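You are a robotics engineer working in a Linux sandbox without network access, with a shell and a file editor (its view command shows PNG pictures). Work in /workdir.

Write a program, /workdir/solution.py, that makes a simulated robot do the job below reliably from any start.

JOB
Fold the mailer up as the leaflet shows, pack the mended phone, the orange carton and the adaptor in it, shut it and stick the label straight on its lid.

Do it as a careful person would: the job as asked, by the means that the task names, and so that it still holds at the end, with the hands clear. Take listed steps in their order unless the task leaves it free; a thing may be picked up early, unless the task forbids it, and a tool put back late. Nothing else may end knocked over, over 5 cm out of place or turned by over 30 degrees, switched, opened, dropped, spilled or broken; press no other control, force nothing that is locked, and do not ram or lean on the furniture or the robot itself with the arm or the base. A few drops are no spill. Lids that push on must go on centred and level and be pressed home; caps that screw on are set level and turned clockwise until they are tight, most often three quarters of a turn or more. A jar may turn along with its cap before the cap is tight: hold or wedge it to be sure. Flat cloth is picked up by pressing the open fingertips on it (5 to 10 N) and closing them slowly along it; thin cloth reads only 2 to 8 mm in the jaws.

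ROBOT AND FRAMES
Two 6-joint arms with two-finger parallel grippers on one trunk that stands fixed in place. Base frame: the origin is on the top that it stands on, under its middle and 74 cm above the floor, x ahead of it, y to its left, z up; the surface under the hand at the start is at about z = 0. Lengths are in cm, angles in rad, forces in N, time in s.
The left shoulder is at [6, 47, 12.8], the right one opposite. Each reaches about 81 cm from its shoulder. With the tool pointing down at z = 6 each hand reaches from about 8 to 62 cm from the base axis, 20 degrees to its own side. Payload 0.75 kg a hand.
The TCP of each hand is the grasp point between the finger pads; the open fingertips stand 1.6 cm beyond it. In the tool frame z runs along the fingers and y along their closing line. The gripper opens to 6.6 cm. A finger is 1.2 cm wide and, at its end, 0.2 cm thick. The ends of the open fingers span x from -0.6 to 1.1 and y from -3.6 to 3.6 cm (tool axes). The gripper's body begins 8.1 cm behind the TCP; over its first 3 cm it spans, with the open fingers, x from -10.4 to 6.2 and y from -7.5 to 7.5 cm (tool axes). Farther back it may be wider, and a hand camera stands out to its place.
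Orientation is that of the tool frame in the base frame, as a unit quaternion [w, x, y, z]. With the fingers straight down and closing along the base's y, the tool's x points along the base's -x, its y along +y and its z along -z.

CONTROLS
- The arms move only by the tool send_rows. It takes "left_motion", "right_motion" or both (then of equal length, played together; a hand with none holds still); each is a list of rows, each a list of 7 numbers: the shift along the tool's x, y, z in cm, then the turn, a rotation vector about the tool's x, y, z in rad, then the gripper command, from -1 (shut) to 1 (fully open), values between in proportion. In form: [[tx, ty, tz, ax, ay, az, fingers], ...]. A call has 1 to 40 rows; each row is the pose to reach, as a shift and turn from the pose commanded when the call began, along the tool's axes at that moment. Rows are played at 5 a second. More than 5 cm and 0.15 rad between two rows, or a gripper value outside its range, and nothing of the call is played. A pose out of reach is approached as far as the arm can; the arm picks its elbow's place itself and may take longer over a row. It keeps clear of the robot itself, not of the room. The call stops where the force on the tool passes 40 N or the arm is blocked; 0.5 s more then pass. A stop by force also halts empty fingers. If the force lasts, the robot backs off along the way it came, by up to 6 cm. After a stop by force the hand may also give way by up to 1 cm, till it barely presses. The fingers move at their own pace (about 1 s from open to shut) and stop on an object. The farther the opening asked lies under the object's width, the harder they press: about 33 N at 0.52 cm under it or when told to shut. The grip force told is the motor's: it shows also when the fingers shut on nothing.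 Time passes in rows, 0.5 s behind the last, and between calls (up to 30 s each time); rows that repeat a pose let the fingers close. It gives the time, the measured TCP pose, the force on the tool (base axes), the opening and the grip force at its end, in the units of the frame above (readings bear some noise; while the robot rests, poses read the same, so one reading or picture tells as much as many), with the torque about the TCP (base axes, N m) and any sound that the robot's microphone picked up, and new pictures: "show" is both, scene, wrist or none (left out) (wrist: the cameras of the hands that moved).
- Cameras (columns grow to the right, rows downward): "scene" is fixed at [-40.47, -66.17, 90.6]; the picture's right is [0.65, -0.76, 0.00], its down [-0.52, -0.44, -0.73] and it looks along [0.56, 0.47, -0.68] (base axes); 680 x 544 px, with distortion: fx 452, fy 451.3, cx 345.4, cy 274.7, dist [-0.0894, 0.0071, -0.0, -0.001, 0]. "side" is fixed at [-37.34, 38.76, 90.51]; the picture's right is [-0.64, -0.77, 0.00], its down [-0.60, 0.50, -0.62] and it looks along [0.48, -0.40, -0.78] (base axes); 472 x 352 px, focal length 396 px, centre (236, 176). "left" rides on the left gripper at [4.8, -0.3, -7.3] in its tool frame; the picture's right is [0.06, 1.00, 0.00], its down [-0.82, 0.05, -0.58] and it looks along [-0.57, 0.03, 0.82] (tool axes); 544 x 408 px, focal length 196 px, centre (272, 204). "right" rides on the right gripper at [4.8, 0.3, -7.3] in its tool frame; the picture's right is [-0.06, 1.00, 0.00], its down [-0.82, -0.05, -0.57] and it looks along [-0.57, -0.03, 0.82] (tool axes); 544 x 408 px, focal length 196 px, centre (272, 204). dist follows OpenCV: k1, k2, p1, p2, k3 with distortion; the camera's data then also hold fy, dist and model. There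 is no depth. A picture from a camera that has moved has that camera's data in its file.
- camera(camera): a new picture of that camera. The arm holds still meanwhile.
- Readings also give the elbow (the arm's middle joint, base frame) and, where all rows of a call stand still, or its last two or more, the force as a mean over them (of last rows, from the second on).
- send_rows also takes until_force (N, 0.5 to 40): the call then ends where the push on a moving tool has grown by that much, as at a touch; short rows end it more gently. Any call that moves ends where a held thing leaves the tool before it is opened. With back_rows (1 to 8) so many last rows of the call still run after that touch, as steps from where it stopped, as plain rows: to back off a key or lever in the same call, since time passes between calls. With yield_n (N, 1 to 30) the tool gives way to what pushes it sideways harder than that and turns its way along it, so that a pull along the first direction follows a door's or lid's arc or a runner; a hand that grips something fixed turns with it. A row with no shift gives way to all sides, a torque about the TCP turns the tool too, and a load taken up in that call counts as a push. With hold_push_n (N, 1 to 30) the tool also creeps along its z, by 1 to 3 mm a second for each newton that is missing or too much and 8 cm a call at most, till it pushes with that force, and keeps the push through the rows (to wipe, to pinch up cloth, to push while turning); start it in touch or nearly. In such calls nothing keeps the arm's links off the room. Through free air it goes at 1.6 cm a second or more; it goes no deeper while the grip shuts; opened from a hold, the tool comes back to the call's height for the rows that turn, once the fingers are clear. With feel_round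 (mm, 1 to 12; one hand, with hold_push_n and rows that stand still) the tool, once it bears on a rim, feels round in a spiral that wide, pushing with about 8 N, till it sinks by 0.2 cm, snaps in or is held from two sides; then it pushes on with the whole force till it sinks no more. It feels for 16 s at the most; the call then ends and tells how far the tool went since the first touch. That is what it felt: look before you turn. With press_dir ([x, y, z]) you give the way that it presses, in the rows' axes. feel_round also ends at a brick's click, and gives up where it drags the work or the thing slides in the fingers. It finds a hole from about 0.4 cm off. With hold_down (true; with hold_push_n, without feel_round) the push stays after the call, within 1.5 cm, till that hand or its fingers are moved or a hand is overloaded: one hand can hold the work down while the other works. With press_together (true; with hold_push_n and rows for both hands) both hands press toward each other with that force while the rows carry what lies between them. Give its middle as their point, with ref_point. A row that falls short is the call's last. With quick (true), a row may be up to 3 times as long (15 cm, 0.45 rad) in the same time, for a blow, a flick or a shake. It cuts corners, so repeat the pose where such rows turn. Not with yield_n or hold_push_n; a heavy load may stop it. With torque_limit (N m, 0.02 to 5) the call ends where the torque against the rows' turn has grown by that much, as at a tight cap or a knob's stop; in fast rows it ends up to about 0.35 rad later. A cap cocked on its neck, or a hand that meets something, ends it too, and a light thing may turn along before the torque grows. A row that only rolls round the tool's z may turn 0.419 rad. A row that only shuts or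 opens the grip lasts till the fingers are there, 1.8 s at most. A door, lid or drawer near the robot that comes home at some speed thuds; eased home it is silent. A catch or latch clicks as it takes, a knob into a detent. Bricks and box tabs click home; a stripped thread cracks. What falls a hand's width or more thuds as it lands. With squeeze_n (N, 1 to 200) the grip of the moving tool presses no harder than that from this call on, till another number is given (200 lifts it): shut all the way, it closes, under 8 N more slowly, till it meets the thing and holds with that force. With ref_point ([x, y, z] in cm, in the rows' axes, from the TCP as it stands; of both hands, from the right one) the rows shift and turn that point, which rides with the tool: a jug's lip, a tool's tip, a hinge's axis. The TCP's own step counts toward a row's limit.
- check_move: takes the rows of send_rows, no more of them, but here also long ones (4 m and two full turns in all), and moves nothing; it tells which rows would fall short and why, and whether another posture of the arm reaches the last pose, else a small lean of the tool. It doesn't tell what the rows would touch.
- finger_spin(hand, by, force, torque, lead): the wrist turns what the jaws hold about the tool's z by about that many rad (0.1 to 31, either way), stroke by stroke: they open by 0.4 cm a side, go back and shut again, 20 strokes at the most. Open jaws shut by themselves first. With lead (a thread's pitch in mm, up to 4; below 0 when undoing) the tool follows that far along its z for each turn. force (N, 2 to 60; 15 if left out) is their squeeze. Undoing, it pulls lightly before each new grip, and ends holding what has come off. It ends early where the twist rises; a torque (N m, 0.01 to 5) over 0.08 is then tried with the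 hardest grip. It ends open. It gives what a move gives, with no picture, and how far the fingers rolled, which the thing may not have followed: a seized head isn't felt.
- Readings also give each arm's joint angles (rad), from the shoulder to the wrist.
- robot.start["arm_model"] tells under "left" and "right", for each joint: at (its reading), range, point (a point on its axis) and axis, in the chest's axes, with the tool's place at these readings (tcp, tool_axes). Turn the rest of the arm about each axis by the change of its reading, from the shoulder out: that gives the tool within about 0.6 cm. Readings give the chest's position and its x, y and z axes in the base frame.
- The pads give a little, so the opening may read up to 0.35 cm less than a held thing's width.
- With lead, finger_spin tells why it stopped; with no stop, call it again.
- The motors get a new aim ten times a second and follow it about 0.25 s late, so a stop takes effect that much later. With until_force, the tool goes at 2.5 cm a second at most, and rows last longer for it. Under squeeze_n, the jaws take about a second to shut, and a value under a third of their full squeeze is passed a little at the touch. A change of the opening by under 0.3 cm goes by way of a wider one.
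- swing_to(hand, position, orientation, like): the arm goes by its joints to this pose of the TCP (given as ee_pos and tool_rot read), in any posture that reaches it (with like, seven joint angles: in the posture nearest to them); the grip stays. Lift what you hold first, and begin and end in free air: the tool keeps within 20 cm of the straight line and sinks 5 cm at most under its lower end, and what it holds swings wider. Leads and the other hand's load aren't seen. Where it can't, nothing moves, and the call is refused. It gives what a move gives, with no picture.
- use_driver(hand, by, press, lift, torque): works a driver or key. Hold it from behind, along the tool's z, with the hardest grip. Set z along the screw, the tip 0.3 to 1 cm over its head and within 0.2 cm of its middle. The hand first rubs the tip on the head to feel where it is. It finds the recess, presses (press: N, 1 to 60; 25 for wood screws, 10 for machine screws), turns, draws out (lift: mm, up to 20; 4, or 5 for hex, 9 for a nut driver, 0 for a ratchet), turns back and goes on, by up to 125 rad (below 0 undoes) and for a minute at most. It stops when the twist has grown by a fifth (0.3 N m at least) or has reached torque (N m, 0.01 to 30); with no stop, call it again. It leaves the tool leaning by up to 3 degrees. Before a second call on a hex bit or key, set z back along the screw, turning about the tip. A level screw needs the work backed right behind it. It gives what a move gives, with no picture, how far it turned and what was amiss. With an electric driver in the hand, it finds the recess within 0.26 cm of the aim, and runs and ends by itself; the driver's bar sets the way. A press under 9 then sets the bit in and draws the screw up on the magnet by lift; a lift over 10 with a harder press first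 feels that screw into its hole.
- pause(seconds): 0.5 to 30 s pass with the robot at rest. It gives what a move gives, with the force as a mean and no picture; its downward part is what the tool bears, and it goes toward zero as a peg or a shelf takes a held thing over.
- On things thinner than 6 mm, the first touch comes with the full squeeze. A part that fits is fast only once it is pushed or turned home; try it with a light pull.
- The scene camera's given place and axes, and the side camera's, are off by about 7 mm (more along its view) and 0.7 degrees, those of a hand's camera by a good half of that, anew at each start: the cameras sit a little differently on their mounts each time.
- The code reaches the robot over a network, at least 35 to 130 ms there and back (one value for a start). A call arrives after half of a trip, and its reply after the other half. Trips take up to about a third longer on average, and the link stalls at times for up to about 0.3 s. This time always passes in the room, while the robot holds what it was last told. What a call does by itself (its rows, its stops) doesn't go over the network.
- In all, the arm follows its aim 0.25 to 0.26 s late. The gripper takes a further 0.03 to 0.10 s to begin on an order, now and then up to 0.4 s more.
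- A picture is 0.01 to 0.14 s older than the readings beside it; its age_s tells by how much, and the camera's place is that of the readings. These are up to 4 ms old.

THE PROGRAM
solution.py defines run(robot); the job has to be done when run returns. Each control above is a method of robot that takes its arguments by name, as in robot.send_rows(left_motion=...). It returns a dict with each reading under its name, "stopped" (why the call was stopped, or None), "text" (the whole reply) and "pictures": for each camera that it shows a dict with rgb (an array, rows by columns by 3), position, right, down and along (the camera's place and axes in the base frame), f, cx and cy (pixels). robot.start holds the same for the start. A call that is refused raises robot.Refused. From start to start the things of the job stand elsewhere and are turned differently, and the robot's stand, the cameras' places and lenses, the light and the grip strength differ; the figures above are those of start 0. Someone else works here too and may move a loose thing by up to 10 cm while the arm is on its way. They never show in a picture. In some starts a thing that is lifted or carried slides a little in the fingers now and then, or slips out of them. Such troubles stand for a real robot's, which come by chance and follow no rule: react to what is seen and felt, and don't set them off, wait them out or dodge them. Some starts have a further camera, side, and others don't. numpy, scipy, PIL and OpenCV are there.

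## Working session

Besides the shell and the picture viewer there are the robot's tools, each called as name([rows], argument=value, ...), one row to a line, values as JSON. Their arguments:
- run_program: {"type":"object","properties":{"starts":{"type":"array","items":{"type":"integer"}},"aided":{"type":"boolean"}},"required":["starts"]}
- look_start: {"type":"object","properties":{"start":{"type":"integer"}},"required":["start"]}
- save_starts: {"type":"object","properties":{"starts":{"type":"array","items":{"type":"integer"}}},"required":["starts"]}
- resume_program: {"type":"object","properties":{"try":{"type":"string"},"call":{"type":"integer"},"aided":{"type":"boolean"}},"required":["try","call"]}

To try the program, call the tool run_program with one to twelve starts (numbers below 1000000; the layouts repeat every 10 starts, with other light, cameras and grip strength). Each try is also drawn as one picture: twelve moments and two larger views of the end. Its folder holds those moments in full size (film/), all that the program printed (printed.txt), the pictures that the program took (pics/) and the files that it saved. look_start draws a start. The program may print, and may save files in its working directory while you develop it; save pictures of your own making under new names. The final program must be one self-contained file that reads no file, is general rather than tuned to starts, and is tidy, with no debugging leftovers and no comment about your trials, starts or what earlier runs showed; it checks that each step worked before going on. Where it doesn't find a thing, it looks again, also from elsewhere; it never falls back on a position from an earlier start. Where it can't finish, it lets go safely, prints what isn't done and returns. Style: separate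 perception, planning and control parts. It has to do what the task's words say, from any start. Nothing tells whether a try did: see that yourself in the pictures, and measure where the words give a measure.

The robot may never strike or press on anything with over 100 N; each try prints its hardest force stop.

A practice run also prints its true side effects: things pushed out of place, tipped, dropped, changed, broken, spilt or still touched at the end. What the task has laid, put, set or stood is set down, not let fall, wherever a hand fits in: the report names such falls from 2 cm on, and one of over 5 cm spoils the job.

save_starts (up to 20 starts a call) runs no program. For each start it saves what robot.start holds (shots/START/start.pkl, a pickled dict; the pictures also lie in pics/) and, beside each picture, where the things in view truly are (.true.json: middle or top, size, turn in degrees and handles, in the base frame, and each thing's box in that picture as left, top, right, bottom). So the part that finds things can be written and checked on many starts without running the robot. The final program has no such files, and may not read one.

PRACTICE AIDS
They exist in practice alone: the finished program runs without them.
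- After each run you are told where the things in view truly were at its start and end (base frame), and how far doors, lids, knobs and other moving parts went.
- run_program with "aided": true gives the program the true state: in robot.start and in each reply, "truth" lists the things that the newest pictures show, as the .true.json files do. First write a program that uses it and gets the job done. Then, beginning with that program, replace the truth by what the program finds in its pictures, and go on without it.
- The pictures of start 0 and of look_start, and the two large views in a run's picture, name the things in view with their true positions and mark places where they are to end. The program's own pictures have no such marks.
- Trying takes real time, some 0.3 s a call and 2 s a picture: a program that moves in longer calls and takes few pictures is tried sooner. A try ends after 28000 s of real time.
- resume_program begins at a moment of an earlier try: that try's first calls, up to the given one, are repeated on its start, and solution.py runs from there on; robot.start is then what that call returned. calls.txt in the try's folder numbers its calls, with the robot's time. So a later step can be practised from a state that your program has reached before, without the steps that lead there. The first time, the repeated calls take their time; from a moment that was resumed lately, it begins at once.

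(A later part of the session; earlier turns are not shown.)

run_program(starts=[302,312,322,332,342,352,301,317,328,331,347,358], aided=true)

```text
start 302: the program ran to its end; ended at 76 s after 52 calls; force stops 0; side effects: none; picture: runs/133_start302/film.png
truly, at the start (base frame, cm): mailer middle [19.9, -4.8, 0.2], turned -102.0 degrees; mended phone middle [6.2, 21.9, 0.8], turned -108.0 degrees; mailer inside top [20.3, -4.9, 0.3], turned -102.0 degrees; orange carton middle [6.2, 33.3, 0.8], turned -110.0 degrees; adaptor middle [27.7, 23.9, 1.1], turned -108.0 degrees; label middle [24.0, -46.6, 7.5], turned -78.0 degrees; mailer back wall middle [29.4, -6.9, 0.2], turned to -0.0 degrees (shut 90.0, open 0.0); mailer right back ear middle [26.6, -19.3, 0.2], turned to 0.0 degrees (shut 90.0, open 0.0); mailer lid middle [38.7, -8.9, 0.2], turned to -0.0 degrees (shut 90.0, open 0.0); mailer left inner wall middle [24.6, 16.3, 0.2], turned to 0.0 degrees (shut 90.0, open 0.0); mailer right outer wall middle [17.0, -18.4, 0.2], turned to 0.0 degrees (shut 90.0, open 0.0); mailer right lid wing middle [36.2, -20.5, 0.2], turned to 0.0 degrees (shut 90.0, open 0.0); mailer left wall top middle [23.7, 12.5, 0.2], turned to 0.0 degrees (shut 90.0, open 0.0); mailer left back ear middle [32.0, 5.6, 0.2], turned to 0.0 degrees (shut 90.0, open 0.0); mailer right wall top middle [16.1, -22.2, 0.2], turned to 0.0 degrees (shut 90.0, open 0.0); mailer left outer wall middle [22.9, 8.7, 0.2], turned to 0.0 degrees (shut 90.0, open 0.0)
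truly, at the end (base frame, cm): mailer middle [19.9, -4.8, 0.2], turned -102.0 degrees; mended phone middle [6.2, 21.9, 0.8], turned -108.0 degrees; mailer inside top [20.3, -4.9, 0.3], turned -102.0 degrees; orange carton middle [6.2, 33.3, 0.8], turned -110.0 degrees; adaptor middle [27.7, 23.9, 1.1], turned -108.0 degrees; label middle [24.6, -46.4, 7.6], turned -78.0 degrees; label feeder middle [27.7, -45.8, 3.8], turned -78.0 degrees; mailer left inner wall middle [24.6, 16.3, 0.2], turned to 0.0 degrees (shut 90.0, open 0.0); leaflet middle [49.4, -51.1, 13.3], turned -83.0 degrees; mailer left wall top middle [23.7, 12.5, 0.2], turned to 0.0 degrees (shut 90.0, open 0.0); mailer left outer wall middle [22.9, 8.7, 0.2], turned to 0.0 degrees (shut 90.0, open 0.0); mailer left front ear middle [13.3, 9.7, 0.2], turned to -0.0 degrees (shut 90.0, open 0.0); mailer right inner wall middle [15.3, -25.9, 0.2], turned to 0.0 degrees (shut 90.0, open 0.0); mailer left back ear middle [32.0, 5.6, 0.2], turned to 0.0 degrees (shut 90.0, open 0.0); mailer right wall top middle [16.1, -22.2, 0.2], turned to 0.0 degrees (shut 90.0, open 0.0); mailer right back ear middle [26.6, -19.3, 0.2], turned to 0.0 degrees (shut 90.0, open 0.0)
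truly, parts that move: mailer back wall turns from 90 (shut) to 0 (open) degrees: -0 at the start, -0 to -0 on the way, -0 at the end; mailer right back ear turns from 90 (shut) to 0 (open) degrees: 0 at the start, 0 to 0 on the way, 0 at the end; mailer lid turns from 90 (shut) to 0 (open) degrees: -0 at the start, -0 to -0 on the way, -0 at the end; mailer left inner wall turns from 90 (shut) to 0 (open) degrees: 0 at the start, 0 to 0 on the way, 0 at the end; mailer right outer wall turns from 90 (shut) to 0 (open) degrees: 0 at the start, 0 to 0 on the way, 0 at the end; mailer right lid wing turns from 90 (shut) to 0 (open) degrees: 0 at the start, 0 to 0 on the way, 0 at the end; mailer left wall top turns from 90 (shut) to 0 (open) degrees: 0 at the start, 0 to 0 on the way, 0 at the end; mailer left back ear turns from 90 (shut) to 0 (open) degrees: 0 at the start, 0 to 0 on the way, 0 at the end
mark 1 call 39
s/133_start302 offset -0.45 0 true at [-0.15 -0.17 -0.  ] taken False in hand [ 0.08  3.97 13.33] tilt 2 [7.4, 7.7] on feeder [ 0.93 -0.1   0.1 ]

start 312: the program ran to its end; ended at 78 s after 52 calls; force stops 0; side effects: send label is still touched; picture: runs/133_start312/film.png
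truly, at the start (base frame, cm): mailer middle [19.9, -4.8, 0.2], turned -102.0 degrees; mended phone middle [6.2, 21.9, 0.8], turned -108.0 degrees; mailer inside top [20.3, -4.9, 0.3], turned -102.0 degrees; orange carton middle [6.2, 33.3, 0.8], turned -110.0 degrees; adaptor middle [27.7, 23.9, 1.1], turned -108.0 degrees; label middle [24.0, -46.6, 7.5], turned -78.0 degrees; mailer lid middle [38.7, -8.9, 0.2], turned to -0.0 degrees (shut 90.0, open 0.0); mailer back wall middle [29.4, -6.9, 0.2], turned to -0.0 degrees (shut 90.0, open 0.0); mailer right lid wing middle [36.2, -20.5, 0.2], turned to 0.0 degrees (shut 90.0, open 0.0); mailer right back ear middle [26.6, -19.3, 0.2], turned to 0.0 degrees (shut 90.0, open 0.0); brown tape roll middle [54.5, 40.0, 2.4], turned -90.0 degrees; mailer tuck flap middle [47.7, -10.9, 0.2], turned to -0.0 degrees (shut 90.0, open 0.0); mailer left lid wing middle [41.3, 2.6, 0.2], turned to 0.0 degrees (shut 90.0, open 0.0); mailer right outer wall middle [17.0, -18.4, 0.2], turned to 0.0 degrees (shut 90.0, open 0.0); mailer left back ear middle [32.0, 5.6, 0.2], turned to 0.0 degrees (shut 90.0, open 0.0); mailer right wall top middle [16.1, -22.2, 0.2], turned to 0.0 degrees (shut 90.0, open 0.0)
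truly, at the end (base frame, cm): mailer middle [19.9, -4.8, 0.2], turned -102.0 degrees; mended phone middle [6.2, 21.9, 0.8], turned -108.0 degrees; mailer inside top [20.3, -4.9, 0.3], turned -102.0 degrees; orange carton middle [6.2, 33.3, 0.8], turned -110.0 degrees; adaptor middle [27.7, 23.9, 1.1], turned -108.0 degrees; label middle [26.9, -46.1, 19.9], turned -79.0 degrees; label feeder middle [27.7, -45.8, 3.8], turned -78.0 degrees; mailer left inner wall middle [24.6, 16.3, 0.2], turned to 0.0 degrees (shut 90.0, open 0.0); leaflet middle [49.4, -51.1, 13.3], turned -83.0 degrees; mailer left wall top middle [23.7, 12.5, 0.2], turned to 0.0 degrees (shut 90.0, open 0.0); mailer left outer wall middle [22.9, 8.7, 0.2], turned to 0.0 degrees (shut 90.0, open 0.0); mailer left front ear middle [13.3, 9.7, 0.2], turned to -0.0 degrees (shut 90.0, open 0.0); mailer right inner wall middle [15.3, -25.9, 0.2], turned to 0.0 degrees (shut 90.0, open 0.0); mailer left back ear middle [32.0, 5.6, 0.2], turned to 0.0 degrees (shut 90.0, open 0.0); mailer right wall top middle [16.1, -22.2, 0.2], turned to 0.0 degrees (shut 90.0, open 0.0); mailer right back ear middle [26.6, -19.3, 0.2], turned to 0.0 degrees (shut 90.0, open 0.0)
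truly, parts that move: mailer lid turns from 90 (shut) to 0 (open) degrees: -0 at the start, -0 to -0 on the way, -0 at the end; mailer back wall turns from 90 (shut) to 0 (open) degrees: -0 at the start, -0 to -0 on the way, -0 at the end; mailer right lid wing turns from 90 (shut) to 0 (open) degrees: 0 at the start, 0 to 0 on the way, 0 at the end; mailer right back ear turns from 90 (shut) to 0 (open) degrees: 0 at the start, 0 to 0 on the way, 0 at the end; mailer tuck flap turns from 90 (shut) to 0 (open) degrees: -0 at the start, -0 to -0 on the way, -0 at the end; mailer left lid wing turns from 90 (shut) to 0 (open) degrees: 0 at the start, 0 to 0 on the way, 0 at the end; mailer right outer wall turns from 90 (shut) to 0 (open) degrees: 0 at the start, 0 to 0 on the way, 0 at the end; mailer left back ear turns from 90 (shut) to 0 (open) degrees: 0 at the start, 0 to 0 on the way, 0 at the end
mark 1 call 39
s/133_start312 offset 0.45 0 true at [-0.04 -0.32 -0.  ] taken True in hand [ 0.24 -0.01  1.86] tilt 79 [15.5, 24.3] on feeder [ 2.45 -0.41 12.4 ]

start 322: the program ran to its end; ended at 75 s after 52 calls; force stops 0; side effects: send label is still touched; picture: runs/133_start322/film.png
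truly, at the start (base frame, cm): mailer middle [19.9, -4.8, 0.2], turned -102.0 degrees; mended phone middle [6.2, 21.9, 0.8], turned -108.0 degrees; mailer inside top [20.3, -4.9, 0.3], turned -102.0 degrees; orange carton middle [6.2, 33.3, 0.8], turned -110.0 degrees; adaptor middle [27.7, 23.9, 1.1], turned -108.0 degrees; label middle [24.0, -46.6, 7.5], turned -78.0 degrees; mailer lid middle [38.7, -8.9, 0.2], turned to -0.0 degrees (shut 90.0, open 0.0); mailer back wall middle [29.4, -6.9, 0.2], turned to -0.0 degrees (shut 90.0, open 0.0); mailer right lid wing middle [36.2, -20.5, 0.2], turned to 0.0 degrees (shut 90.0, open 0.0); mailer right back ear middle [26.6, -19.3, 0.2], turned to 0.0 degrees (shut 90.0, open 0.0); mailer tuck flap middle [47.7, -10.9, 0.2], turned to -0.0 degrees (shut 90.0, open 0.0); mailer left lid wing middle [41.3, 2.6, 0.2], turned to 0.0 degrees (shut 90.0, open 0.0); mailer left back ear middle [32.0, 5.6, 0.2], turned to 0.0 degrees (shut 90.0, open 0.0); mailer left inner wall middle [24.6, 16.3, 0.2], turned to 0.0 degrees (shut 90.0, open 0.0); mailer left wall top middle [23.7, 12.5, 0.2], turned to 0.0 degrees (shut 90.0, open 0.0); mailer right outer wall middle [17.0, -18.4, 0.2], turned to 0.0 degrees (shut 90.0, open 0.0)
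truly, at the end (base frame, cm): mailer middle [19.9, -4.8, 0.2], turned -102.0 degrees; mended phone middle [6.2, 21.9, 0.8], turned -108.0 degrees; mailer inside top [20.3, -4.9, 0.3], turned -102.0 degrees; orange carton middle [6.2, 33.3, 0.8], turned -110.0 degrees; adaptor middle [27.7, 23.9, 1.1], turned -108.0 degrees; label middle [26.9, -46.1, 19.7], turned -78.0 degrees; label feeder middle [27.7, -45.8, 3.8], turned -78.0 degrees; mailer left inner wall middle [24.6, 16.3, 0.2], turned to 0.0 degrees (shut 90.0, open 0.0); leaflet middle [49.4, -51.1, 13.3], turned -83.0 degrees; mailer left wall top middle [23.7, 12.5, 0.2], turned to 0.0 degrees (shut 90.0, open 0.0); mailer left outer wall middle [22.9, 8.7, 0.2], turned to 0.0 degrees (shut 90.0, open 0.0); mailer left front ear middle [13.3, 9.7, 0.2], turned to -0.0 degrees (shut 90.0, open 0.0); mailer right inner wall middle [15.3, -25.9, 0.2], turned to 0.0 degrees (shut 90.0, open 0.0); mailer left back ear middle [32.0, 5.6, 0.2], turned to 0.0 degrees (shut 90.0, open 0.0); mailer right wall top middle [16.1, -22.2, 0.2], turned to 0.0 degrees (shut 90.0, open 0.0); mailer right back ear middle [26.6, -19.3, 0.2], turned to 0.0 degrees (shut 90.0, open 0.0)
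truly, parts that move: mailer lid turns from 90 (shut) to 0 (open) degrees: -0 at the start, -0 to -0 on the way, -0 at the end; mailer back wall turns from 90 (shut) to 0 (open) degrees: -0 at the start, -0 to -0 on the way, -0 at the end; mailer right lid wing turns from 90 (shut) to 0 (open) degrees: 0 at the start, 0 to 0 on the way, 0 at the end; mailer right back ear turns from 90 (shut) to 0 (open) degrees: 0 at the start, 0 to 0 on the way, 0 at the end; mailer tuck flap turns from 90 (shut) to 0 (open) degrees: -0 at the start, -0 to -0 on the way, -0 at the end; mailer left lid wing turns from 90 (shut) to 0 (open) degrees: 0 at the start, 0 to 0 on the way, 0 at the end; mailer left back ear turns from 90 (shut) to 0 (open) degrees: 0 at the start, 0 to 0 on the way, 0 at the end; mailer left inner wall turns from 90 (shut) to 0 (open) degrees: 0 at the start, 0 to 0 on the way, 0 at the end
mark 1 call 39
s/133_start322 offset 0.3 0.35 true at [-0.09  0.03 -0.  ] taken True in hand [ 0.06 -0.06  2.28] tilt 79 [15.3, 24.2] on feeder [ 2.55 -0.05 11.85]

start 332: the program ran to its end; ended at 76 s after 52 calls; force stops 0; side effects: send label is still touched; picture: runs/133_start332/film.png
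truly, at the start (base frame, cm): mailer middle [19.9, -4.8, 0.2], turned -102.0 degrees; mended phone middle [6.2, 21.9, 0.8], turned -108.0 degrees; mailer inside top [20.3, -4.9, 0.3], turned -102.0 degrees; orange carton middle [6.2, 33.3, 0.8], turned -110.0 degrees; adaptor middle [27.7, 23.9, 1.1], turned -108.0 degrees; label middle [24.0, -46.6, 7.5], turned -78.0 degrees; mailer lid middle [38.7, -8.9, 0.2], turned to -0.0 degrees (shut 90.0, open 0.0); mailer back wall middle [29.4, -6.9, 0.2], turned to -0.0 degrees (shut 90.0, open 0.0); mailer right lid wing middle [36.2, -20.5, 0.2], turned to 0.0 degrees (shut 90.0, open 0.0); mailer right back ear middle [26.6, -19.3, 0.2], turned to 0.0 degrees (shut 90.0, open 0.0); mailer left inner wall middle [24.6, 16.3, 0.2], turned to 0.0 degrees (shut 90.0, open 0.0); mailer tuck flap middle [47.7, -10.9, 0.2], turned to -0.0 degrees (shut 90.0, open 0.0); mailer left wall top middle [23.7, 12.5, 0.2], turned to 0.0 degrees (shut 90.0, open 0.0); mailer left lid wing middle [41.3, 2.6, 0.2], turned to 0.0 degrees (shut 90.0, open 0.0); mailer left back ear middle [32.0, 5.6, 0.2], turned to 0.0 degrees (shut 90.0, open 0.0); mailer right outer wall middle [17.0, -18.4, 0.2], turned to 0.0 degrees (shut 90.0, open 0.0)
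truly, at the end (base frame, cm): mailer middle [19.9, -4.8, 0.2], turned -102.0 degrees; mended phone middle [6.2, 21.9, 0.8], turned -108.0 degrees; mailer inside top [20.3, -4.9, 0.3], turned -102.0 degrees; orange carton middle [6.2, 33.3, 0.8], turned -110.0 degrees; adaptor middle [27.7, 23.9, 1.1], turned -108.0 degrees; label middle [27.0, -45.9, 18.2], turned -78.0 degrees; label feeder middle [27.7, -45.8, 3.8], turned -78.0 degrees; mailer left inner wall middle [24.6, 16.3, 0.2], turned to 0.0 degrees (shut 90.0, open 0.0); leaflet middle [49.4, -51.1, 13.3], turned -83.0 degrees; mailer left wall top middle [23.7, 12.5, 0.2], turned to 0.0 degrees (shut 90.0, open 0.0); mailer left outer wall middle [22.9, 8.7, 0.2], turned to 0.0 degrees (shut 90.0, open 0.0); mailer left front ear middle [13.3, 9.7, 0.2], turned to -0.0 degrees (shut 90.0, open 0.0); mailer right inner wall middle [15.3, -25.9, 0.2], turned to 0.0 degrees (shut 90.0, open 0.0); mailer left back ear middle [32.0, 5.6, 0.2], turned to 0.0 degrees (shut 90.0, open 0.0); mailer right wall top middle [16.1, -22.2, 0.2], turned to 0.0 degrees (shut 90.0, open 0.0); mailer right back ear middle [26.6, -19.3, 0.2], turned to 0.0 degrees (shut 90.0, open 0.0)
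truly, parts that move: mailer lid turns from 90 (shut) to 0 (open) degrees: -0 at the start, -0 to -0 on the way, -0 at the end; mailer back wall turns from 90 (shut) to 0 (open) degrees: -0 at the start, -0 to -0 on the way, -0 at the end; mailer right lid wing turns from 90 (shut) to 0 (open) degrees: 0 at the start, 0 to 0 on the way, 0 at the end; mailer right back ear turns from 90 (shut) to 0 (open) degrees: 0 at the start, 0 to 0 on the way, 0 at the end; mailer left inner wall turns from 90 (shut) to 0 (open) degrees: 0 at the start, 0 to 0 on the way, 0 at the end; mailer tuck flap turns from 90 (shut) to 0 (open) degrees: -0 at the start, -0 to -0 on the way, -0 at the end; mailer left wall top turns from 90 (shut) to 0 (open) degrees: 0 at the start, 0 to 0 on the way, 0 at the end; mailer left lid wing turns from 90 (shut) to 0 (open) degrees: 0 at the start, 0 to 0 on the way, 0 at the end
mark 1 call 39
s/133_start332 offset 0.3 -0.3 true at [-0.01 -0.28 -0.  ] taken True in hand [ 0.3  -0.11  3.31] tilt 79 [13.8, 22.7] on feeder [ 2.77 -0.22 11.  ]

start 342: the program ran to its end; ended at 78 s after 52 calls; force stops 0; side effects: send label is still touched; picture: runs/133_start342/film.png
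truly, at the start (base frame, cm): mailer middle [19.9, -4.8, 0.2], turned -102.0 degrees; mended phone middle [6.2, 21.9, 0.8], turned -108.0 degrees; mailer inside top [20.3, -4.9, 0.3], turned -102.0 degrees; orange carton middle [6.2, 33.3, 0.8], turned -110.0 degrees; adaptor middle [27.7, 23.9, 1.1], turned -108.0 degrees; label middle [24.0, -46.6, 7.5], turned -78.0 degrees; mailer lid middle [38.7, -8.9, 0.2], turned to -0.0 degrees (shut 90.0, open 0.0); mailer back wall middle [29.4, -6.9, 0.2], turned to -0.0 degrees (shut 90.0, open 0.0); mailer right lid wing middle [36.2, -20.5, 0.2], turned to 0.0 degrees (shut 90.0, open 0.0); mailer right back ear middle [26.6, -19.3, 0.2], turned to 0.0 degrees (shut 90.0, open 0.0); mailer tuck flap middle [47.7, -10.9, 0.2], turned to -0.0 degrees (shut 90.0, open 0.0); mailer left lid wing middle [41.3, 2.6, 0.2], turned to 0.0 degrees (shut 90.0, open 0.0); mailer left inner wall middle [24.6, 16.3, 0.2], turned to 0.0 degrees (shut 90.0, open 0.0); mailer left back ear middle [32.0, 5.6, 0.2], turned to 0.0 degrees (shut 90.0, open 0.0); mailer left wall top middle [23.7, 12.5, 0.2], turned to 0.0 degrees (shut 90.0, open 0.0); mailer right outer wall middle [17.0, -18.4, 0.2], turned to 0.0 degrees (shut 90.0, open 0.0)
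truly, at the end (base frame, cm): mailer middle [19.9, -4.8, 0.2], turned -102.0 degrees; mended phone middle [6.2, 21.9, 0.8], turned -108.0 degrees; mailer inside top [20.3, -4.9, 0.3], turned -102.0 degrees; orange carton middle [6.2, 33.3, 0.8], turned -110.0 degrees; adaptor middle [27.7, 23.9, 1.1], turned -108.0 degrees; label middle [26.4, -46.1, 18.7], turned -79.0 degrees; label feeder middle [27.7, -45.8, 3.8], turned -78.0 degrees; mailer left inner wall middle [24.6, 16.3, 0.2], turned to 0.0 degrees (shut 90.0, open 0.0); mailer left wall top middle [23.7, 12.5, 0.2], turned to 0.0 degrees (shut 90.0, open 0.0); leaflet middle [49.4, -51.1, 13.3], turned -83.0 degrees; mailer left outer wall middle [22.9, 8.7, 0.2], turned to 0.0 degrees (shut 90.0, open 0.0); mailer left front ear middle [13.3, 9.7, 0.2], turned to -0.0 degrees (shut 90.0, open 0.0); mailer right inner wall middle [15.3, -25.9, 0.2], turned to 0.0 degrees (shut 90.0, open 0.0); mailer left back ear middle [32.0, 5.6, 0.2], turned to 0.0 degrees (shut 90.0, open 0.0); mailer right wall top middle [16.1, -22.2, 0.2], turned to 0.0 degrees (shut 90.0, open 0.0); mailer right back ear middle [26.6, -19.3, 0.2], turned to 0.0 degrees (shut 90.0, open 0.0)
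truly, parts that move: mailer lid turns from 90 (shut) to 0 (open) degrees: -0 at the start, -0 to -0 on the way, -0 at the end; mailer back wall turns from 90 (shut) to 0 (open) degrees: -0 at the start, -0 to -0 on the way, -0 at the end; mailer right lid wing turns from 90 (shut) to 0 (open) degrees: 0 at the start, 0 to 0 on the way, 0 at the end; mailer right back ear turns from 90 (shut) to 0 (open) degrees: 0 at the start, 0 to 0 on the way, 0 at the end; mailer tuck flap turns from 90 (shut) to 0 (open) degrees: -0 at the start, -0 to -0 on the way, -0 at the end; mailer left lid wing turns from 90 (shut) to 0 (open) degrees: 0 at the start, 0 to 0 on the way, 0 at the end; mailer left inner wall turns from 90 (shut) to 0 (open) degrees: 0 at the start, 0 to 0 on the way, 0 at the end; mailer left back ear turns from 90 (shut) to 0 (open) degrees: 0 at the start, 0 to 0 on the way, 0 at the end
mark 1 call 39
s/133_start342 offset -0.3 0.35 true at [-0.03 -0.29 -0.  ] taken True in hand [ 0.28 -0.04  3.32] tilt 79 [14.3, 23.1] on feeder [ 2.72 -0.28 10.85]

start 352: the program ran to its end; ended at 79 s after 54 calls; force stops 0; side effects: send label is still touched; picture: runs/133_start352/film.png
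truly, at the start (base frame, cm): mailer middle [19.9, -4.8, 0.2], turned -102.0 degrees; mended phone middle [6.2, 21.9, 0.8], turned -108.0 degrees; mailer inside top [20.3, -4.9, 0.3], turned -102.0 degrees; orange carton middle [6.2, 33.3, 0.8], turned -110.0 degrees; adaptor middle [27.7, 23.9, 1.1], turned -108.0 degrees; label middle [24.0, -46.6, 7.5], turned -78.0 degrees; mailer lid middle [38.7, -8.9, 0.2], turned to -0.0 degrees (shut 90.0, open 0.0); mailer back wall middle [29.4, -6.9, 0.2], turned to -0.0 degrees (shut 90.0, open 0.0); mailer right lid wing middle [36.2, -20.5, 0.2], turned to 0.0 degrees (shut 90.0, open 0.0); mailer right back ear middle [26.6, -19.3, 0.2], turned to 0.0 degrees (shut 90.0, open 0.0); mailer tuck flap middle [47.7, -10.9, 0.2], turned to -0.0 degrees (shut 90.0, open 0.0); mailer left lid wing middle [41.3, 2.6, 0.2], turned to 0.0 degrees (shut 90.0, open 0.0); mailer left inner wall middle [24.6, 16.3, 0.2], turned to 0.0 degrees (shut 90.0, open 0.0); mailer left wall top middle [23.7, 12.5, 0.2], turned to 0.0 degrees (shut 90.0, open 0.0); mailer left back ear middle [32.0, 5.6, 0.2], turned to 0.0 degrees (shut 90.0, open 0.0); mailer right outer wall middle [17.0, -18.4, 0.2], turned to 0.0 degrees (shut 90.0, open 0.0)
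truly, at the end (base frame, cm): mailer middle [19.9, -4.8, 0.2], turned -102.0 degrees; mended phone middle [6.2, 21.9, 0.8], turned -108.0 degrees; mailer inside top [20.3, -4.9, 0.3], turned -102.0 degrees; orange carton middle [6.2, 33.3, 0.8], turned -110.0 degrees; adaptor middle [27.7, 23.9, 1.1], turned -108.0 degrees; label middle [26.5, -46.1, 18.3], turned -79.0 degrees; label feeder middle [27.7, -45.8, 3.8], turned -78.0 degrees; mailer left inner wall middle [24.6, 16.3, 0.2], turned to 0.0 degrees (shut 90.0, open 0.0); leaflet middle [49.4, -51.1, 13.3], turned -83.0 degrees; mailer left wall top middle [23.7, 12.5, 0.2], turned to 0.0 degrees (shut 90.0, open 0.0); mailer left outer wall middle [22.9, 8.7, 0.2], turned to 0.0 degrees (shut 90.0, open 0.0); mailer left front ear middle [13.3, 9.7, 0.2], turned to -0.0 degrees (shut 90.0, open 0.0); mailer right inner wall middle [15.3, -25.9, 0.2], turned to 0.0 degrees (shut 90.0, open 0.0); mailer left back ear middle [32.0, 5.6, 0.2], turned to 0.0 degrees (shut 90.0, open 0.0); mailer right wall top middle [16.1, -22.2, 0.2], turned to 0.0 degrees (shut 90.0, open 0.0); mailer right back ear middle [26.6, -19.3, 0.2], turned to 0.0 degrees (shut 90.0, open 0.0)
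truly, parts that move: mailer lid turns from 90 (shut) to 0 (open) degrees: -0 at the start, -0 to -0 on the way, -0 at the end; mailer back wall turns from 90 (shut) to 0 (open) degrees: -0 at the start, -0 to -0 on the way, -0 at the end; mailer right lid wing turns from 90 (shut) to 0 (open) degrees: 0 at the start, 0 to 0 on the way, 0 at the end; mailer right back ear turns from 90 (shut) to 0 (open) degrees: 0 at the start, 0 to 0 on the way, 0 at the end; mailer tuck flap turns from 90 (shut) to 0 (open) degrees: -0 at the start, -0 to -0 on the way, -0 at the end; mailer left lid wing turns from 90 (shut) to 0 (open) degrees: 0 at the start, 0 to 0 on the way, 0 at the end; mailer left inner wall turns from 90 (shut) to 0 (open) degrees: 0 at the start, 0 to 0 on the way, 0 at the end; mailer left wall top turns from 90 (shut) to 0 (open) degrees: 0 at the start, 0 to 0 on the way, 0 at the end
mark 1 call 39
s/133_start352 offset -0.3 -0.3 true at [-0.11 -0.1  -0.  ] taken True in hand [ 0.1  -0.07  3.01] tilt 79 [13.8, 22.7] on feeder [ 2.74 -0.11 11.1 ]

start 301: the program ran to its end; ended at 78 s after 52 calls; force stops 0; side effects: send label is still touched; picture: runs/133_start301/film.png
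truly, at the start (base frame, cm): mailer middle [22.3, -12.7, 0.2], turned -68.0 degrees; mended phone middle [5.1, 24.5, 0.8], turned -90.0 degrees; mailer inside top [22.7, -12.5, 0.3], turned -68.0 degrees; orange carton middle [21.1, 25.7, 0.8], turned -109.0 degrees; adaptor middle [26.9, 18.1, 1.1], turned -100.0 degrees; label middle [26.1, -48.7, 7.5], turned -98.0 degrees; mailer left lid wing middle [35.7, 5.6, 0.2], turned to 0.0 degrees (shut 90.0, open 0.0); mailer back wall middle [31.3, -9.0, 0.2], turned to -0.0 degrees (shut 90.0, open 0.0); mailer right back ear middle [35.9, -20.9, 0.2], turned to 0.0 degrees (shut 90.0, open 0.0); mailer left back ear middle [26.4, 2.8, 0.2], turned to 0.0 degrees (shut 90.0, open 0.0); mailer right outer wall middle [27.5, -25.5, 0.2], turned to 0.0 degrees (shut 90.0, open 0.0); mailer right lid wing middle [44.6, -16.4, 0.2], turned to 0.0 degrees (shut 90.0, open 0.0); mailer lid middle [40.1, -5.4, 0.2], turned to -0.0 degrees (shut 90.0, open 0.0); mailer right wall top middle [29.0, -29.1, 0.2], turned to 0.0 degrees (shut 90.0, open 0.0); mailer right inner wall middle [30.4, -32.7, 0.2], turned to 0.0 degrees (shut 90.0, open 0.0); mailer left inner wall middle [14.2, 7.4, 0.2], turned to 0.0 degrees (shut 90.0, open 0.0)
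truly, at the end (base frame, cm): mailer middle [22.3, -12.7, 0.2], turned -68.0 degrees; mended phone middle [5.1, 24.5, 0.8], turned -90.0 degrees; mailer inside top [22.7, -12.5, 0.3], turned -68.0 degrees; orange carton middle [21.1, 25.7, 0.8], turned -109.0 degrees; adaptor middle [26.9, 18.1, 1.1], turned -100.0 degrees; label middle [28.5, -48.8, 18.4], turned -98.0 degrees; label feeder middle [29.9, -49.2, 3.8], turned -98.0 degrees; leaflet middle [51.7, -51.3, 13.3], turned -86.0 degrees; mailer right inner wall middle [30.4, -32.7, 0.2], turned to 0.0 degrees (shut 90.0, open 0.0); mailer right wall top middle [29.0, -29.1, 0.2], turned to 0.0 degrees (shut 90.0, open 0.0); mailer left inner wall middle [14.2, 7.4, 0.2], turned to 0.0 degrees (shut 90.0, open 0.0); mailer right front ear middle [18.2, -28.1, 0.2], turned to -0.0 degrees (shut 90.0, open 0.0); mailer right outer wall middle [27.5, -25.5, 0.2], turned to 0.0 degrees (shut 90.0, open 0.0); mailer left wall top middle [15.6, 3.8, 0.2], turned to 0.0 degrees (shut 90.0, open 0.0); mailer left back ear middle [26.4, 2.8, 0.2], turned to 0.0 degrees (shut 90.0, open 0.0); mailer left lid wing middle [35.7, 5.6, 0.2], turned to 0.0 degrees (shut 90.0, open 0.0)
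truly, parts that move: mailer left lid wing turns from 90 (shut) to 0 (open) degrees: 0 at the start, 0 to 0 on the way, 0 at the end; mailer back wall turns from 90 (shut) to 0 (open) degrees: -0 at the start, -0 to -0 on the way, -0 at the end; mailer right back ear turns from 90 (shut) to 0 (open) degrees: 0 at the start, 0 to 0 on the way, 0 at the end; mailer left back ear turns from 90 (shut) to 0 (open) degrees: 0 at the start, 0 to 0 on the way, 0 at the end; mailer right outer wall turns from 90 (shut) to 0 (open) degrees: 0 at the start, 0 to 0 on the way, 0 at the end; mailer right lid wing turns from 90 (shut) to 0 (open) degrees: 0 at the start, 0 to 0 on the way, 0 at the end; mailer lid turns from 90 (shut) to 0 (open) degrees: -0 at the start, -0 to -0 on the way, -0 at the end; mailer right wall top turns from 90 (shut) to 0 (open) degrees: 0 at the start, 0 to 0 on the way, 0 at the end
mark 1 call 39
s/133_start301 offset -0.45 0 true at [-0.04 -0.3  -0.  ] taken True in hand [0.18 0.01 3.42] tilt 79 [13.9, 22.8] on feeder [ 2.81 -0.07 10.9 ]

start 317: the program ran to its end; ended at 74 s after 52 calls; force stops 0; side effects: send label is still touched; picture: runs/133_start317/film.png
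truly, at the start (base frame, cm): mailer middle [16.4, -10.8, 0.2], turned -92.0 degrees; mended phone middle [5.5, 20.3, 0.8], turned -87.0 degrees; mailer inside top [16.8, -10.8, 0.3], turned -92.0 degrees; orange carton middle [19.4, 35.7, 0.8], turned -118.0 degrees; adaptor middle [18.6, 23.0, 1.1], turned -79.0 degrees; label middle [24.1, -40.2, 9.0], turned -82.0 degrees; mailer lid middle [35.6, -11.3, 0.2], turned to 0.0 degrees (shut 90.0, open 0.0); mailer back wall middle [26.1, -11.1, 0.2], turned to 0.0 degrees (shut 90.0, open 0.0); mailer left lid wing middle [36.0, 0.5, 0.2], turned to 0.0 degrees (shut 90.0, open 0.0); mailer right lid wing middle [35.3, -23.2, 0.2], turned to 0.0 degrees (shut 90.0, open 0.0); mailer tuck flap middle [44.8, -11.6, 0.2], turned to 0.0 degrees (shut 90.0, open 0.0); mailer left back ear middle [26.3, 1.7, 0.2], turned to 0.0 degrees (shut 90.0, open 0.0); mailer right back ear middle [25.6, -23.8, 0.2], turned to 0.0 degrees (shut 90.0, open 0.0); mailer left inner wall middle [17.0, 10.8, 0.2], turned to 0.0 degrees (shut 90.0, open 0.0); mailer left wall top middle [16.9, 7.0, 0.2], turned to 0.0 degrees (shut 90.0, open 0.0); mailer right outer wall middle [16.0, -24.7, 0.2], turned to 0.0 degrees (shut 90.0, open 0.0)
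truly, at the end (base frame, cm): mailer middle [16.4, -10.8, 0.2], turned -92.0 degrees; mended phone middle [5.5, 20.3, 0.8], turned -87.0 degrees; mailer inside top [16.8, -10.8, 0.3], turned -92.0 degrees; orange carton middle [19.4, 35.7, 0.8], turned -118.0 degrees; adaptor middle [18.6, 23.0, 1.1], turned -79.0 degrees; label middle [26.6, -40.0, 19.7], turned -83.0 degrees; label feeder middle [27.4, -39.9, 3.8], turned -82.0 degrees; mailer right inner wall middle [15.8, -32.4, 0.2], turned to 0.0 degrees (shut 90.0, open 0.0); mailer right wall top middle [15.9, -28.6, 0.2], turned to 0.0 degrees (shut 90.0, open 0.0); mailer right back ear middle [25.6, -23.8, 0.2], turned to 0.0 degrees (shut 90.0, open 0.0); leaflet middle [50.2, -46.8, 13.3], turned -89.0 degrees; mailer right outer wall middle [16.0, -24.7, 0.2], turned to 0.0 degrees (shut 90.0, open 0.0); mailer left inner wall middle [17.0, 10.8, 0.2], turned to 0.0 degrees (shut 90.0, open 0.0); mailer right lid wing middle [35.3, -23.2, 0.2], turned to 0.0 degrees (shut 90.0, open 0.0); mailer left wall top middle [16.9, 7.0, 0.2], turned to 0.0 degrees (shut 90.0, open 0.0); mailer right front ear middle [6.5, -23.3, 0.2], turned to 0.0 degrees (shut 90.0, open 0.0)
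truly, parts that move: mailer lid turns from 90 (shut) to 0 (open) degrees: 0 at the start, 0 to 0 on the way, 0 at the end; mailer back wall turns from 90 (shut) to 0 (open) degrees: 0 at the start, 0 to 0 on the way, 0 at the end; mailer left lid wing turns from 90 (shut) to 0 (open) degrees: 0 at the start, 0 to 0 on the way, 0 at the end; mailer right lid wing turns from 90 (shut) to 0 (open) degrees: 0 at the start, 0 to 0 on the way, 0 at the end; mailer tuck flap turns from 90 (shut) to 0 (open) degrees: 0 at the start, 0 to 0 on the way, 0 at the end; mailer left back ear turns from 90 (shut) to 0 (open) degrees: 0 at the start, 0 to 0 on the way, 0 at the end; mailer right back ear turns from 90 (shut) to 0 (open) degrees: 0 at the start, 0 to 0 on the way, 0 at the end; mailer left inner wall turns from 90 (shut) to 0 (open) degrees: 0 at the start, 0 to 0 on the way, 0 at the end
mark 1 call 39
s/133_start317 offset 0.45 0 true at [0.8  0.04 1.5 ] taken True in hand [ 0.12 -0.44  1.97] tilt 80 [15.2, 24.1] on feeder [ 2.86 -0.08 12.2 ]

start 328: the program ran to its end; ended at 75 s after 52 calls; force stops 0; side effects: send label is still touched; picture: runs/133_start328/film.png
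truly, at the start (base frame, cm): mailer middle [17.7, -13.5, 0.2], turned -56.0 degrees; mended phone middle [4.7, 22.7, 0.8], turned -65.0 degrees; mailer inside top [18.0, -13.2, 0.3], turned -56.0 degrees; orange carton middle [19.8, 30.6, 0.8], turned -80.0 degrees; adaptor middle [25.9, 20.4, 1.1], turned -87.0 degrees; label middle [23.8, -50.4, 7.5], turned -77.0 degrees; mailer right back ear middle [32.8, -18.7, 0.2], turned to 0.0 degrees (shut 90.0, open 0.0); mailer left lid wing middle [27.0, 7.2, 0.2], turned to 0.0 degrees (shut 90.0, open 0.0); mailer right wall top middle [27.7, -28.2, 0.2], turned to 0.0 degrees (shut 90.0, open 0.0); mailer right outer wall middle [25.5, -25.0, 0.2], turned to 0.0 degrees (shut 90.0, open 0.0); mailer right inner wall middle [29.8, -31.4, 0.2], turned to 0.0 degrees (shut 90.0, open 0.0); mailer right lid wing middle [40.3, -12.5, 0.2], turned to 0.0 degrees (shut 90.0, open 0.0); mailer tuck flap middle [41.2, 2.5, 0.2], turned to -0.0 degrees (shut 90.0, open 0.0); mailer lid middle [33.6, -2.7, 0.2], turned to -0.0 degrees (shut 90.0, open 0.0); mailer back wall middle [25.7, -8.0, 0.2], turned to -0.0 degrees (shut 90.0, open 0.0); mailer left back ear middle [18.4, 2.5, 0.2], turned to 0.0 degrees (shut 90.0, open 0.0)
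truly, at the end (base frame, cm): mailer middle [17.7, -13.5, 0.2], turned -56.0 degrees; mended phone middle [4.7, 22.7, 0.8], turned -65.0 degrees; mailer inside top [18.0, -13.2, 0.3], turned -56.0 degrees; orange carton middle [19.8, 30.6, 0.8], turned -80.0 degrees; adaptor middle [25.9, 20.4, 1.1], turned -87.0 degrees; label middle [26.5, -49.7, 19.7], turned -78.0 degrees; label feeder middle [27.5, -49.5, 3.8], turned -77.0 degrees; leaflet middle [48.8, -48.6, 13.3], turned -83.0 degrees; mailer right inner wall middle [29.8, -31.4, 0.2], turned to 0.0 degrees (shut 90.0, open 0.0); mailer left lid wing middle [27.0, 7.2, 0.2], turned to 0.0 degrees (shut 90.0, open 0.0); mailer right wall top middle [27.7, -28.2, 0.2], turned to 0.0 degrees (shut 90.0, open 0.0); mailer right front ear middle [16.9, -29.4, 0.2], turned to -0.0 degrees (shut 90.0, open 0.0); mailer right outer wall middle [25.5, -25.0, 0.2], turned to 0.0 degrees (shut 90.0, open 0.0); mailer left back ear middle [18.4, 2.5, 0.2], turned to 0.0 degrees (shut 90.0, open 0.0); mailer left inner wall middle [5.6, 4.4, 0.2], turned to 0.0 degrees (shut 90.0, open 0.0); mailer left wall top middle [7.7, 1.3, 0.2], turned to 0.0 degrees (shut 90.0, open 0.0)
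truly, parts that move: mailer right back ear turns from 90 (shut) to 0 (open) degrees: 0 at the start, 0 to 0 on the way, 0 at the end; mailer left lid wing turns from 90 (shut) to 0 (open) degrees: 0 at the start, 0 to 0 on the way, 0 at the end; mailer right wall top turns from 90 (shut) to 0 (open) degrees: 0 at the start, 0 to 0 on the way, 0 at the end; mailer right outer wall turns from 90 (shut) to 0 (open) degrees: 0 at the start, 0 to 0 on the way, 0 at the end; mailer right inner wall turns from 90 (shut) to 0 (open) degrees: 0 at the start, 0 to 0 on the way, 0 at the end; mailer right lid wing turns from 90 (shut) to 0 (open) degrees: 0 at the start, 0 to 0 on the way, 0 at the end; mailer tuck flap turns from 90 (shut) to 0 (open) degrees: -0 at the start, -0 to -0 on the way, -0 at the end; mailer lid turns from 90 (shut) to 0 (open) degrees: -0 at the start, -0 to -0 on the way, -0 at the end
mark 1 call 39
s/133_start328 offset 0.3 0.35 true at [-0.28 -0.21 -0.  ] taken True in hand [0.09 0.28 2.34] tilt 79 [15.3, 24.1] on feeder [ 2.21 -0.13 11.85]

start 331: the program ran to its end; ended at 78 s after 52 calls; force stops 0; side effects: send label is still touched; picture: runs/133_start331/film.png
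truly, at the start (base frame, cm): mailer middle [22.3, -12.7, 0.2], turned -68.0 degrees; mended phone middle [5.1, 24.5, 0.8], turned -90.0 degrees; mailer inside top [22.7, -12.5, 0.3], turned -68.0 degrees; orange carton middle [21.1, 25.7, 0.8], turned -109.0 degrees; adaptor middle [26.9, 18.1, 1.1], turned -100.0 degrees; label middle [26.1, -48.7, 7.5], turned -98.0 degrees; mailer left lid wing middle [35.7, 5.6, 0.2], turned to 0.0 degrees (shut 90.0, open 0.0); mailer left back ear middle [26.4, 2.8, 0.2], turned to 0.0 degrees (shut 90.0, open 0.0); mailer back wall middle [31.3, -9.0, 0.2], turned to -0.0 degrees (shut 90.0, open 0.0); mailer right back ear middle [35.9, -20.9, 0.2], turned to 0.0 degrees (shut 90.0, open 0.0); mailer right outer wall middle [27.5, -25.5, 0.2], turned to 0.0 degrees (shut 90.0, open 0.0); mailer lid middle [40.1, -5.4, 0.2], turned to -0.0 degrees (shut 90.0, open 0.0); mailer right lid wing middle [44.6, -16.4, 0.2], turned to 0.0 degrees (shut 90.0, open 0.0); mailer right wall top middle [29.0, -29.1, 0.2], turned to 0.0 degrees (shut 90.0, open 0.0); mailer left wall top middle [15.6, 3.8, 0.2], turned to 0.0 degrees (shut 90.0, open 0.0); mailer left inner wall middle [14.2, 7.4, 0.2], turned to 0.0 degrees (shut 90.0, open 0.0)
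truly, at the end (base frame, cm): mailer middle [22.3, -12.7, 0.2], turned -68.0 degrees; mended phone middle [5.1, 24.5, 0.8], turned -90.0 degrees; mailer inside top [22.7, -12.5, 0.3], turned -68.0 degrees; orange carton middle [21.1, 25.7, 0.8], turned -109.0 degrees; adaptor middle [26.9, 18.1, 1.1], turned -100.0 degrees; label middle [28.9, -49.0, 19.4], turned -98.0 degrees; label feeder middle [29.9, -49.2, 3.8], turned -98.0 degrees; leaflet middle [51.7, -51.3, 13.3], turned -86.0 degrees; mailer right inner wall middle [30.4, -32.7, 0.2], turned to 0.0 degrees (shut 90.0, open 0.0); mailer right wall top middle [29.0, -29.1, 0.2], turned to 0.0 degrees (shut 90.0, open 0.0); mailer left inner wall middle [14.2, 7.4, 0.2], turned to 0.0 degrees (shut 90.0, open 0.0); mailer right front ear middle [18.2, -28.1, 0.2], turned to -0.0 degrees (shut 90.0, open 0.0); mailer right outer wall middle [27.5, -25.5, 0.2], turned to 0.0 degrees (shut 90.0, open 0.0); mailer left wall top middle [15.6, 3.8, 0.2], turned to 0.0 degrees (shut 90.0, open 0.0); mailer left back ear middle [26.4, 2.8, 0.2], turned to 0.0 degrees (shut 90.0, open 0.0); mailer left lid wing middle [35.7, 5.6, 0.2], turned to 0.0 degrees (shut 90.0, open 0.0)
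truly, parts that move: mailer left lid wing turns from 90 (shut) to 0 (open) degrees: 0 at the start, 0 to 0 on the way, 0 at the end; mailer left back ear turns from 90 (shut) to 0 (open) degrees: 0 at the start, 0 to 0 on the way, 0 at the end; mailer back wall turns from 90 (shut) to 0 (open) degrees: -0 at the start, -0 to -0 on the way, -0 at the end; mailer right back ear turns from 90 (shut) to 0 (open) degrees: 0 at the start, 0 to 0 on the way, 0 at the end; mailer right outer wall turns from 90 (shut) to 0 (open) degrees: 0 at the start, 0 to 0 on the way, 0 at the end; mailer lid turns from 90 (shut) to 0 (open) degrees: -0 at the start, -0 to -0 on the way, -0 at the end; mailer right lid wing turns from 90 (shut) to 0 (open) degrees: 0 at the start, 0 to 0 on the way, 0 at the end; mailer right wall top turns from 90 (shut) to 0 (open) degrees: 0 at the start, 0 to 0 on the way, 0 at the end
mark 1 call 39
s/133_start331 offset 0.3 -0.3 true at [-0.11 -0.21 -0.  ] taken True in hand [0.14 0.03 1.95] tilt 79 [14.9, 23.8] on feeder [ 2.41 -0.14 12.2 ]

start 347: the program ran to its end; ended at 79 s after 52 calls; force stops 0; side effects: send label is still touched; picture: runs/133_start347/film.png
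truly, at the start (base frame, cm): mailer middle [16.4, -10.8, 0.2], turned -92.0 degrees; mended phone middle [5.5, 20.3, 0.8], turned -87.0 degrees; mailer inside top [16.8, -10.8, 0.3], turned -92.0 degrees; orange carton middle [19.4, 35.7, 0.8], turned -118.0 degrees; adaptor middle [18.6, 23.0, 1.1], turned -79.0 degrees; label middle [24.1, -40.2, 9.0], turned -82.0 degrees; mailer lid middle [35.6, -11.3, 0.2], turned to 0.0 degrees (shut 90.0, open 0.0); mailer back wall middle [26.1, -11.1, 0.2], turned to 0.0 degrees (shut 90.0, open 0.0); mailer tuck flap middle [44.8, -11.6, 0.2], turned to 0.0 degrees (shut 90.0, open 0.0); mailer left lid wing middle [36.0, 0.5, 0.2], turned to 0.0 degrees (shut 90.0, open 0.0); mailer right lid wing middle [35.3, -23.2, 0.2], turned to 0.0 degrees (shut 90.0, open 0.0); mailer left back ear middle [26.3, 1.7, 0.2], turned to 0.0 degrees (shut 90.0, open 0.0); mailer right back ear middle [25.6, -23.8, 0.2], turned to 0.0 degrees (shut 90.0, open 0.0); mailer left inner wall middle [17.0, 10.8, 0.2], turned to 0.0 degrees (shut 90.0, open 0.0); mailer left outer wall middle [16.7, 3.1, 0.2], turned to 0.0 degrees (shut 90.0, open 0.0); mailer left wall top middle [16.9, 7.0, 0.2], turned to 0.0 degrees (shut 90.0, open 0.0)
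truly, at the end (base frame, cm): mailer middle [16.4, -10.8, 0.2], turned -92.0 degrees; mended phone middle [5.5, 20.3, 0.8], turned -87.0 degrees; mailer inside top [16.8, -10.8, 0.3], turned -92.0 degrees; orange carton middle [19.4, 35.7, 0.8], turned -118.0 degrees; adaptor middle [18.6, 23.0, 1.1], turned -79.0 degrees; label middle [25.9, -40.0, 19.1], turned -82.0 degrees; label feeder middle [27.4, -39.9, 3.8], turned -82.0 degrees; mailer right inner wall middle [15.8, -32.4, 0.2], turned to 0.0 degrees (shut 90.0, open 0.0); mailer right wall top middle [15.9, -28.6, 0.2], turned to 0.0 degrees (shut 90.0, open 0.0); mailer right back ear middle [25.6, -23.8, 0.2], turned to 0.0 degrees (shut 90.0, open 0.0); mailer right outer wall middle [16.0, -24.7, 0.2], turned to 0.0 degrees (shut 90.0, open 0.0); leaflet middle [50.2, -46.8, 13.3], turned -89.0 degrees; mailer left inner wall middle [17.0, 10.8, 0.2], turned to 0.0 degrees (shut 90.0, open 0.0); mailer right lid wing middle [35.3, -23.2, 0.2], turned to 0.0 degrees (shut 90.0, open 0.0); mailer left wall top middle [16.9, 7.0, 0.2], turned to 0.0 degrees (shut 90.0, open 0.0); mailer right front ear middle [6.5, -23.3, 0.2], turned to 0.0 degrees (shut 90.0, open 0.0)
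truly, parts that move: mailer lid turns from 90 (shut) to 0 (open) degrees: 0 at the start, 0 to 0 on the way, 0 at the end; mailer back wall turns from 90 (shut) to 0 (open) degrees: 0 at the start, 0 to 0 on the way, 0 at the end; mailer tuck flap turns from 90 (shut) to 0 (open) degrees: 0 at the start, 0 to 0 on the way, 0 at the end; mailer left lid wing turns from 90 (shut) to 0 (open) degrees: 0 at the start, 0 to 0 on the way, 0 at the end; mailer right lid wing turns from 90 (shut) to 0 (open) degrees: 0 at the start, 0 to 0 on the way, 0 at the end; mailer left back ear turns from 90 (shut) to 0 (open) degrees: 0 at the start, 0 to 0 on the way, 0 at the end; mailer right back ear turns from 90 (shut) to 0 (open) degrees: 0 at the start, 0 to 0 on the way, 0 at the end; mailer left inner wall turns from 90 (shut) to 0 (open) degrees: 0 at the start, 0 to 0 on the way, 0 at the end
mark 1 call 39
s/133_start347 offset -0.3 0.35 true at [ 0.84 -0.04  1.5 ] taken True in hand [ 0.09 -0.4   2.9 ] tilt 79 [14.6, 23.5] on feeder [ 2.95 -0.07 11.25]

start 358: the program crashed; ended at 62 s after 42 calls; force stops 0; side effects: none; picture: runs/133_start358/film.png
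truly, at the start (base frame, cm): mailer middle [17.7, -13.5, 0.2], turned -56.0 degrees; mended phone middle [4.7, 22.7, 0.8], turned -65.0 degrees; mailer inside top [18.0, -13.2, 0.3], turned -56.0 degrees; orange carton middle [19.8, 30.6, 0.8], turned -80.0 degrees; adaptor middle [25.9, 20.4, 1.1], turned -87.0 degrees; label middle [23.8, -50.4, 7.5], turned -77.0 degrees; mailer left lid wing middle [27.0, 7.2, 0.2], turned to 0.0 degrees (shut 90.0, open 0.0); mailer tuck flap middle [41.2, 2.5, 0.2], turned to -0.0 degrees (shut 90.0, open 0.0); mailer lid middle [33.6, -2.7, 0.2], turned to -0.0 degrees (shut 90.0, open 0.0); mailer left back ear middle [18.4, 2.5, 0.2], turned to 0.0 degrees (shut 90.0, open 0.0); mailer right back ear middle [32.8, -18.7, 0.2], turned to 0.0 degrees (shut 90.0, open 0.0); mailer back wall middle [25.7, -8.0, 0.2], turned to -0.0 degrees (shut 90.0, open 0.0); mailer right outer wall middle [25.5, -25.0, 0.2], turned to 0.0 degrees (shut 90.0, open 0.0); mailer right lid wing middle [40.3, -12.5, 0.2], turned to 0.0 degrees (shut 90.0, open 0.0); mailer right wall top middle [27.7, -28.2, 0.2], turned to 0.0 degrees (shut 90.0, open 0.0); mailer right inner wall middle [29.8, -31.4, 0.2], turned to 0.0 degrees (shut 90.0, open 0.0)
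truly, at the end (base frame, cm): mailer middle [17.7, -13.5, 0.2], turned -56.0 degrees; mended phone middle [4.7, 22.7, 0.8], turned -65.0 degrees; mailer inside top [18.0, -13.2, 0.3], turned -56.0 degrees; orange carton middle [19.8, 30.6, 0.8], turned -80.0 degrees; adaptor middle [25.9, 20.4, 1.1], turned -87.0 degrees; label middle [23.8, -50.4, 7.5], turned -77.0 degrees; label feeder middle [27.5, -49.5, 3.8], turned -77.0 degrees; mailer right inner wall middle [29.8, -31.4, 0.2], turned to 0.0 degrees (shut 90.0, open 0.0); mailer right front ear middle [16.9, -29.4, 0.2], turned to -0.0 degrees (shut 90.0, open 0.0); mailer right wall top middle [27.7, -28.2, 0.2], turned to 0.0 degrees (shut 90.0, open 0.0); leaflet middle [48.8, -48.6, 13.3], turned -83.0 degrees; mailer right outer wall middle [25.5, -25.0, 0.2], turned to 0.0 degrees (shut 90.0, open 0.0); mailer left lid wing middle [27.0, 7.2, 0.2], turned to 0.0 degrees (shut 90.0, open 0.0); mailer front wall middle [9.7, -18.9, 0.2], turned to 0.0 degrees (shut 90.0, open 0.0); mailer right back ear middle [32.8, -18.7, 0.2], turned to 0.0 degrees (shut 90.0, open 0.0); mailer left back ear middle [18.4, 2.5, 0.2], turned to 0.0 degrees (shut 90.0, open 0.0)
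truly, parts that move: mailer left lid wing turns from 90 (shut) to 0 (open) degrees: 0 at the start, 0 to 0 on the way, 0 at the end; mailer tuck flap turns from 90 (shut) to 0 (open) degrees: -0 at the start, -0 to -0 on the way, -0 at the end; mailer lid turns from 90 (shut) to 0 (open) degrees: -0 at the start, -0 to -0 on the way, -0 at the end; mailer left back ear turns from 90 (shut) to 0 (open) degrees: 0 at the start, 0 to 0 on the way, 0 at the end; mailer right back ear turns from 90 (shut) to 0 (open) degrees: 0 at the start, 0 to 0 on the way, 0 at the end; mailer back wall turns from 90 (shut) to 0 (open) degrees: -0 at the start, -0 to -0 on the way, -0 at the end; mailer right outer wall turns from 90 (shut) to 0 (open) degrees: 0 at the start, 0 to 0 on the way, 0 at the end; mailer right lid wing turns from 90 (shut) to 0 (open) degrees: 0 at the start, 0 to 0 on the way, 0 at the end
mark 1 call 39
Traceback (most recent call last):
  File "solution.py", line 2710, in run
    job.take_label()
    ~~~~~~~~~~~~~~^^
  File "solution.py", line 2469, in take_label
    self.go(hand, at(-5.3, 3, gap=FULL_OPENING), at(-5.1, -1.15, gap=FULL_OPENING), speed=4, frame=self.label)
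    ~~~~~~~^^^^^^^^^^^^^^^^^^^^^^^^^^^^^^^^^^^^^^^^^^^^^^^^^^^^^^^^^^^^^^^^^^^^^^^^^^^^^^^^^^^^^^^^^^^^^^^^^^^
  File "solution.py", line 1828, in go
    self.rig.play({hand: hand.line([(frame @ pose, gap) for pose, gap in waypoints], speed)})
    ~~~~~~~~~~~~~^^^^^^^^^^^^^^^^^^^^^^^^^^^^^^^^^^^^^^^^^^^^^^^^^^^^^^^^^^^^^^^^^^^^^^^^^^^^
  File "solution.py", line 1750, in play
    rows = self.send(rows)
  File "solution.py", line 1771, in send
    self.give_in(f"a move ended early: {stopped}")
    ~~~~~~~~~~~~^^^^^^^^^^^^^^^^^^^^^^^^^^^^^^^^^^
  File "solution.py", line 1731, in give_in
    raise Failed(trouble)
<run_path>.Failed: a move ended early: out of reach
```

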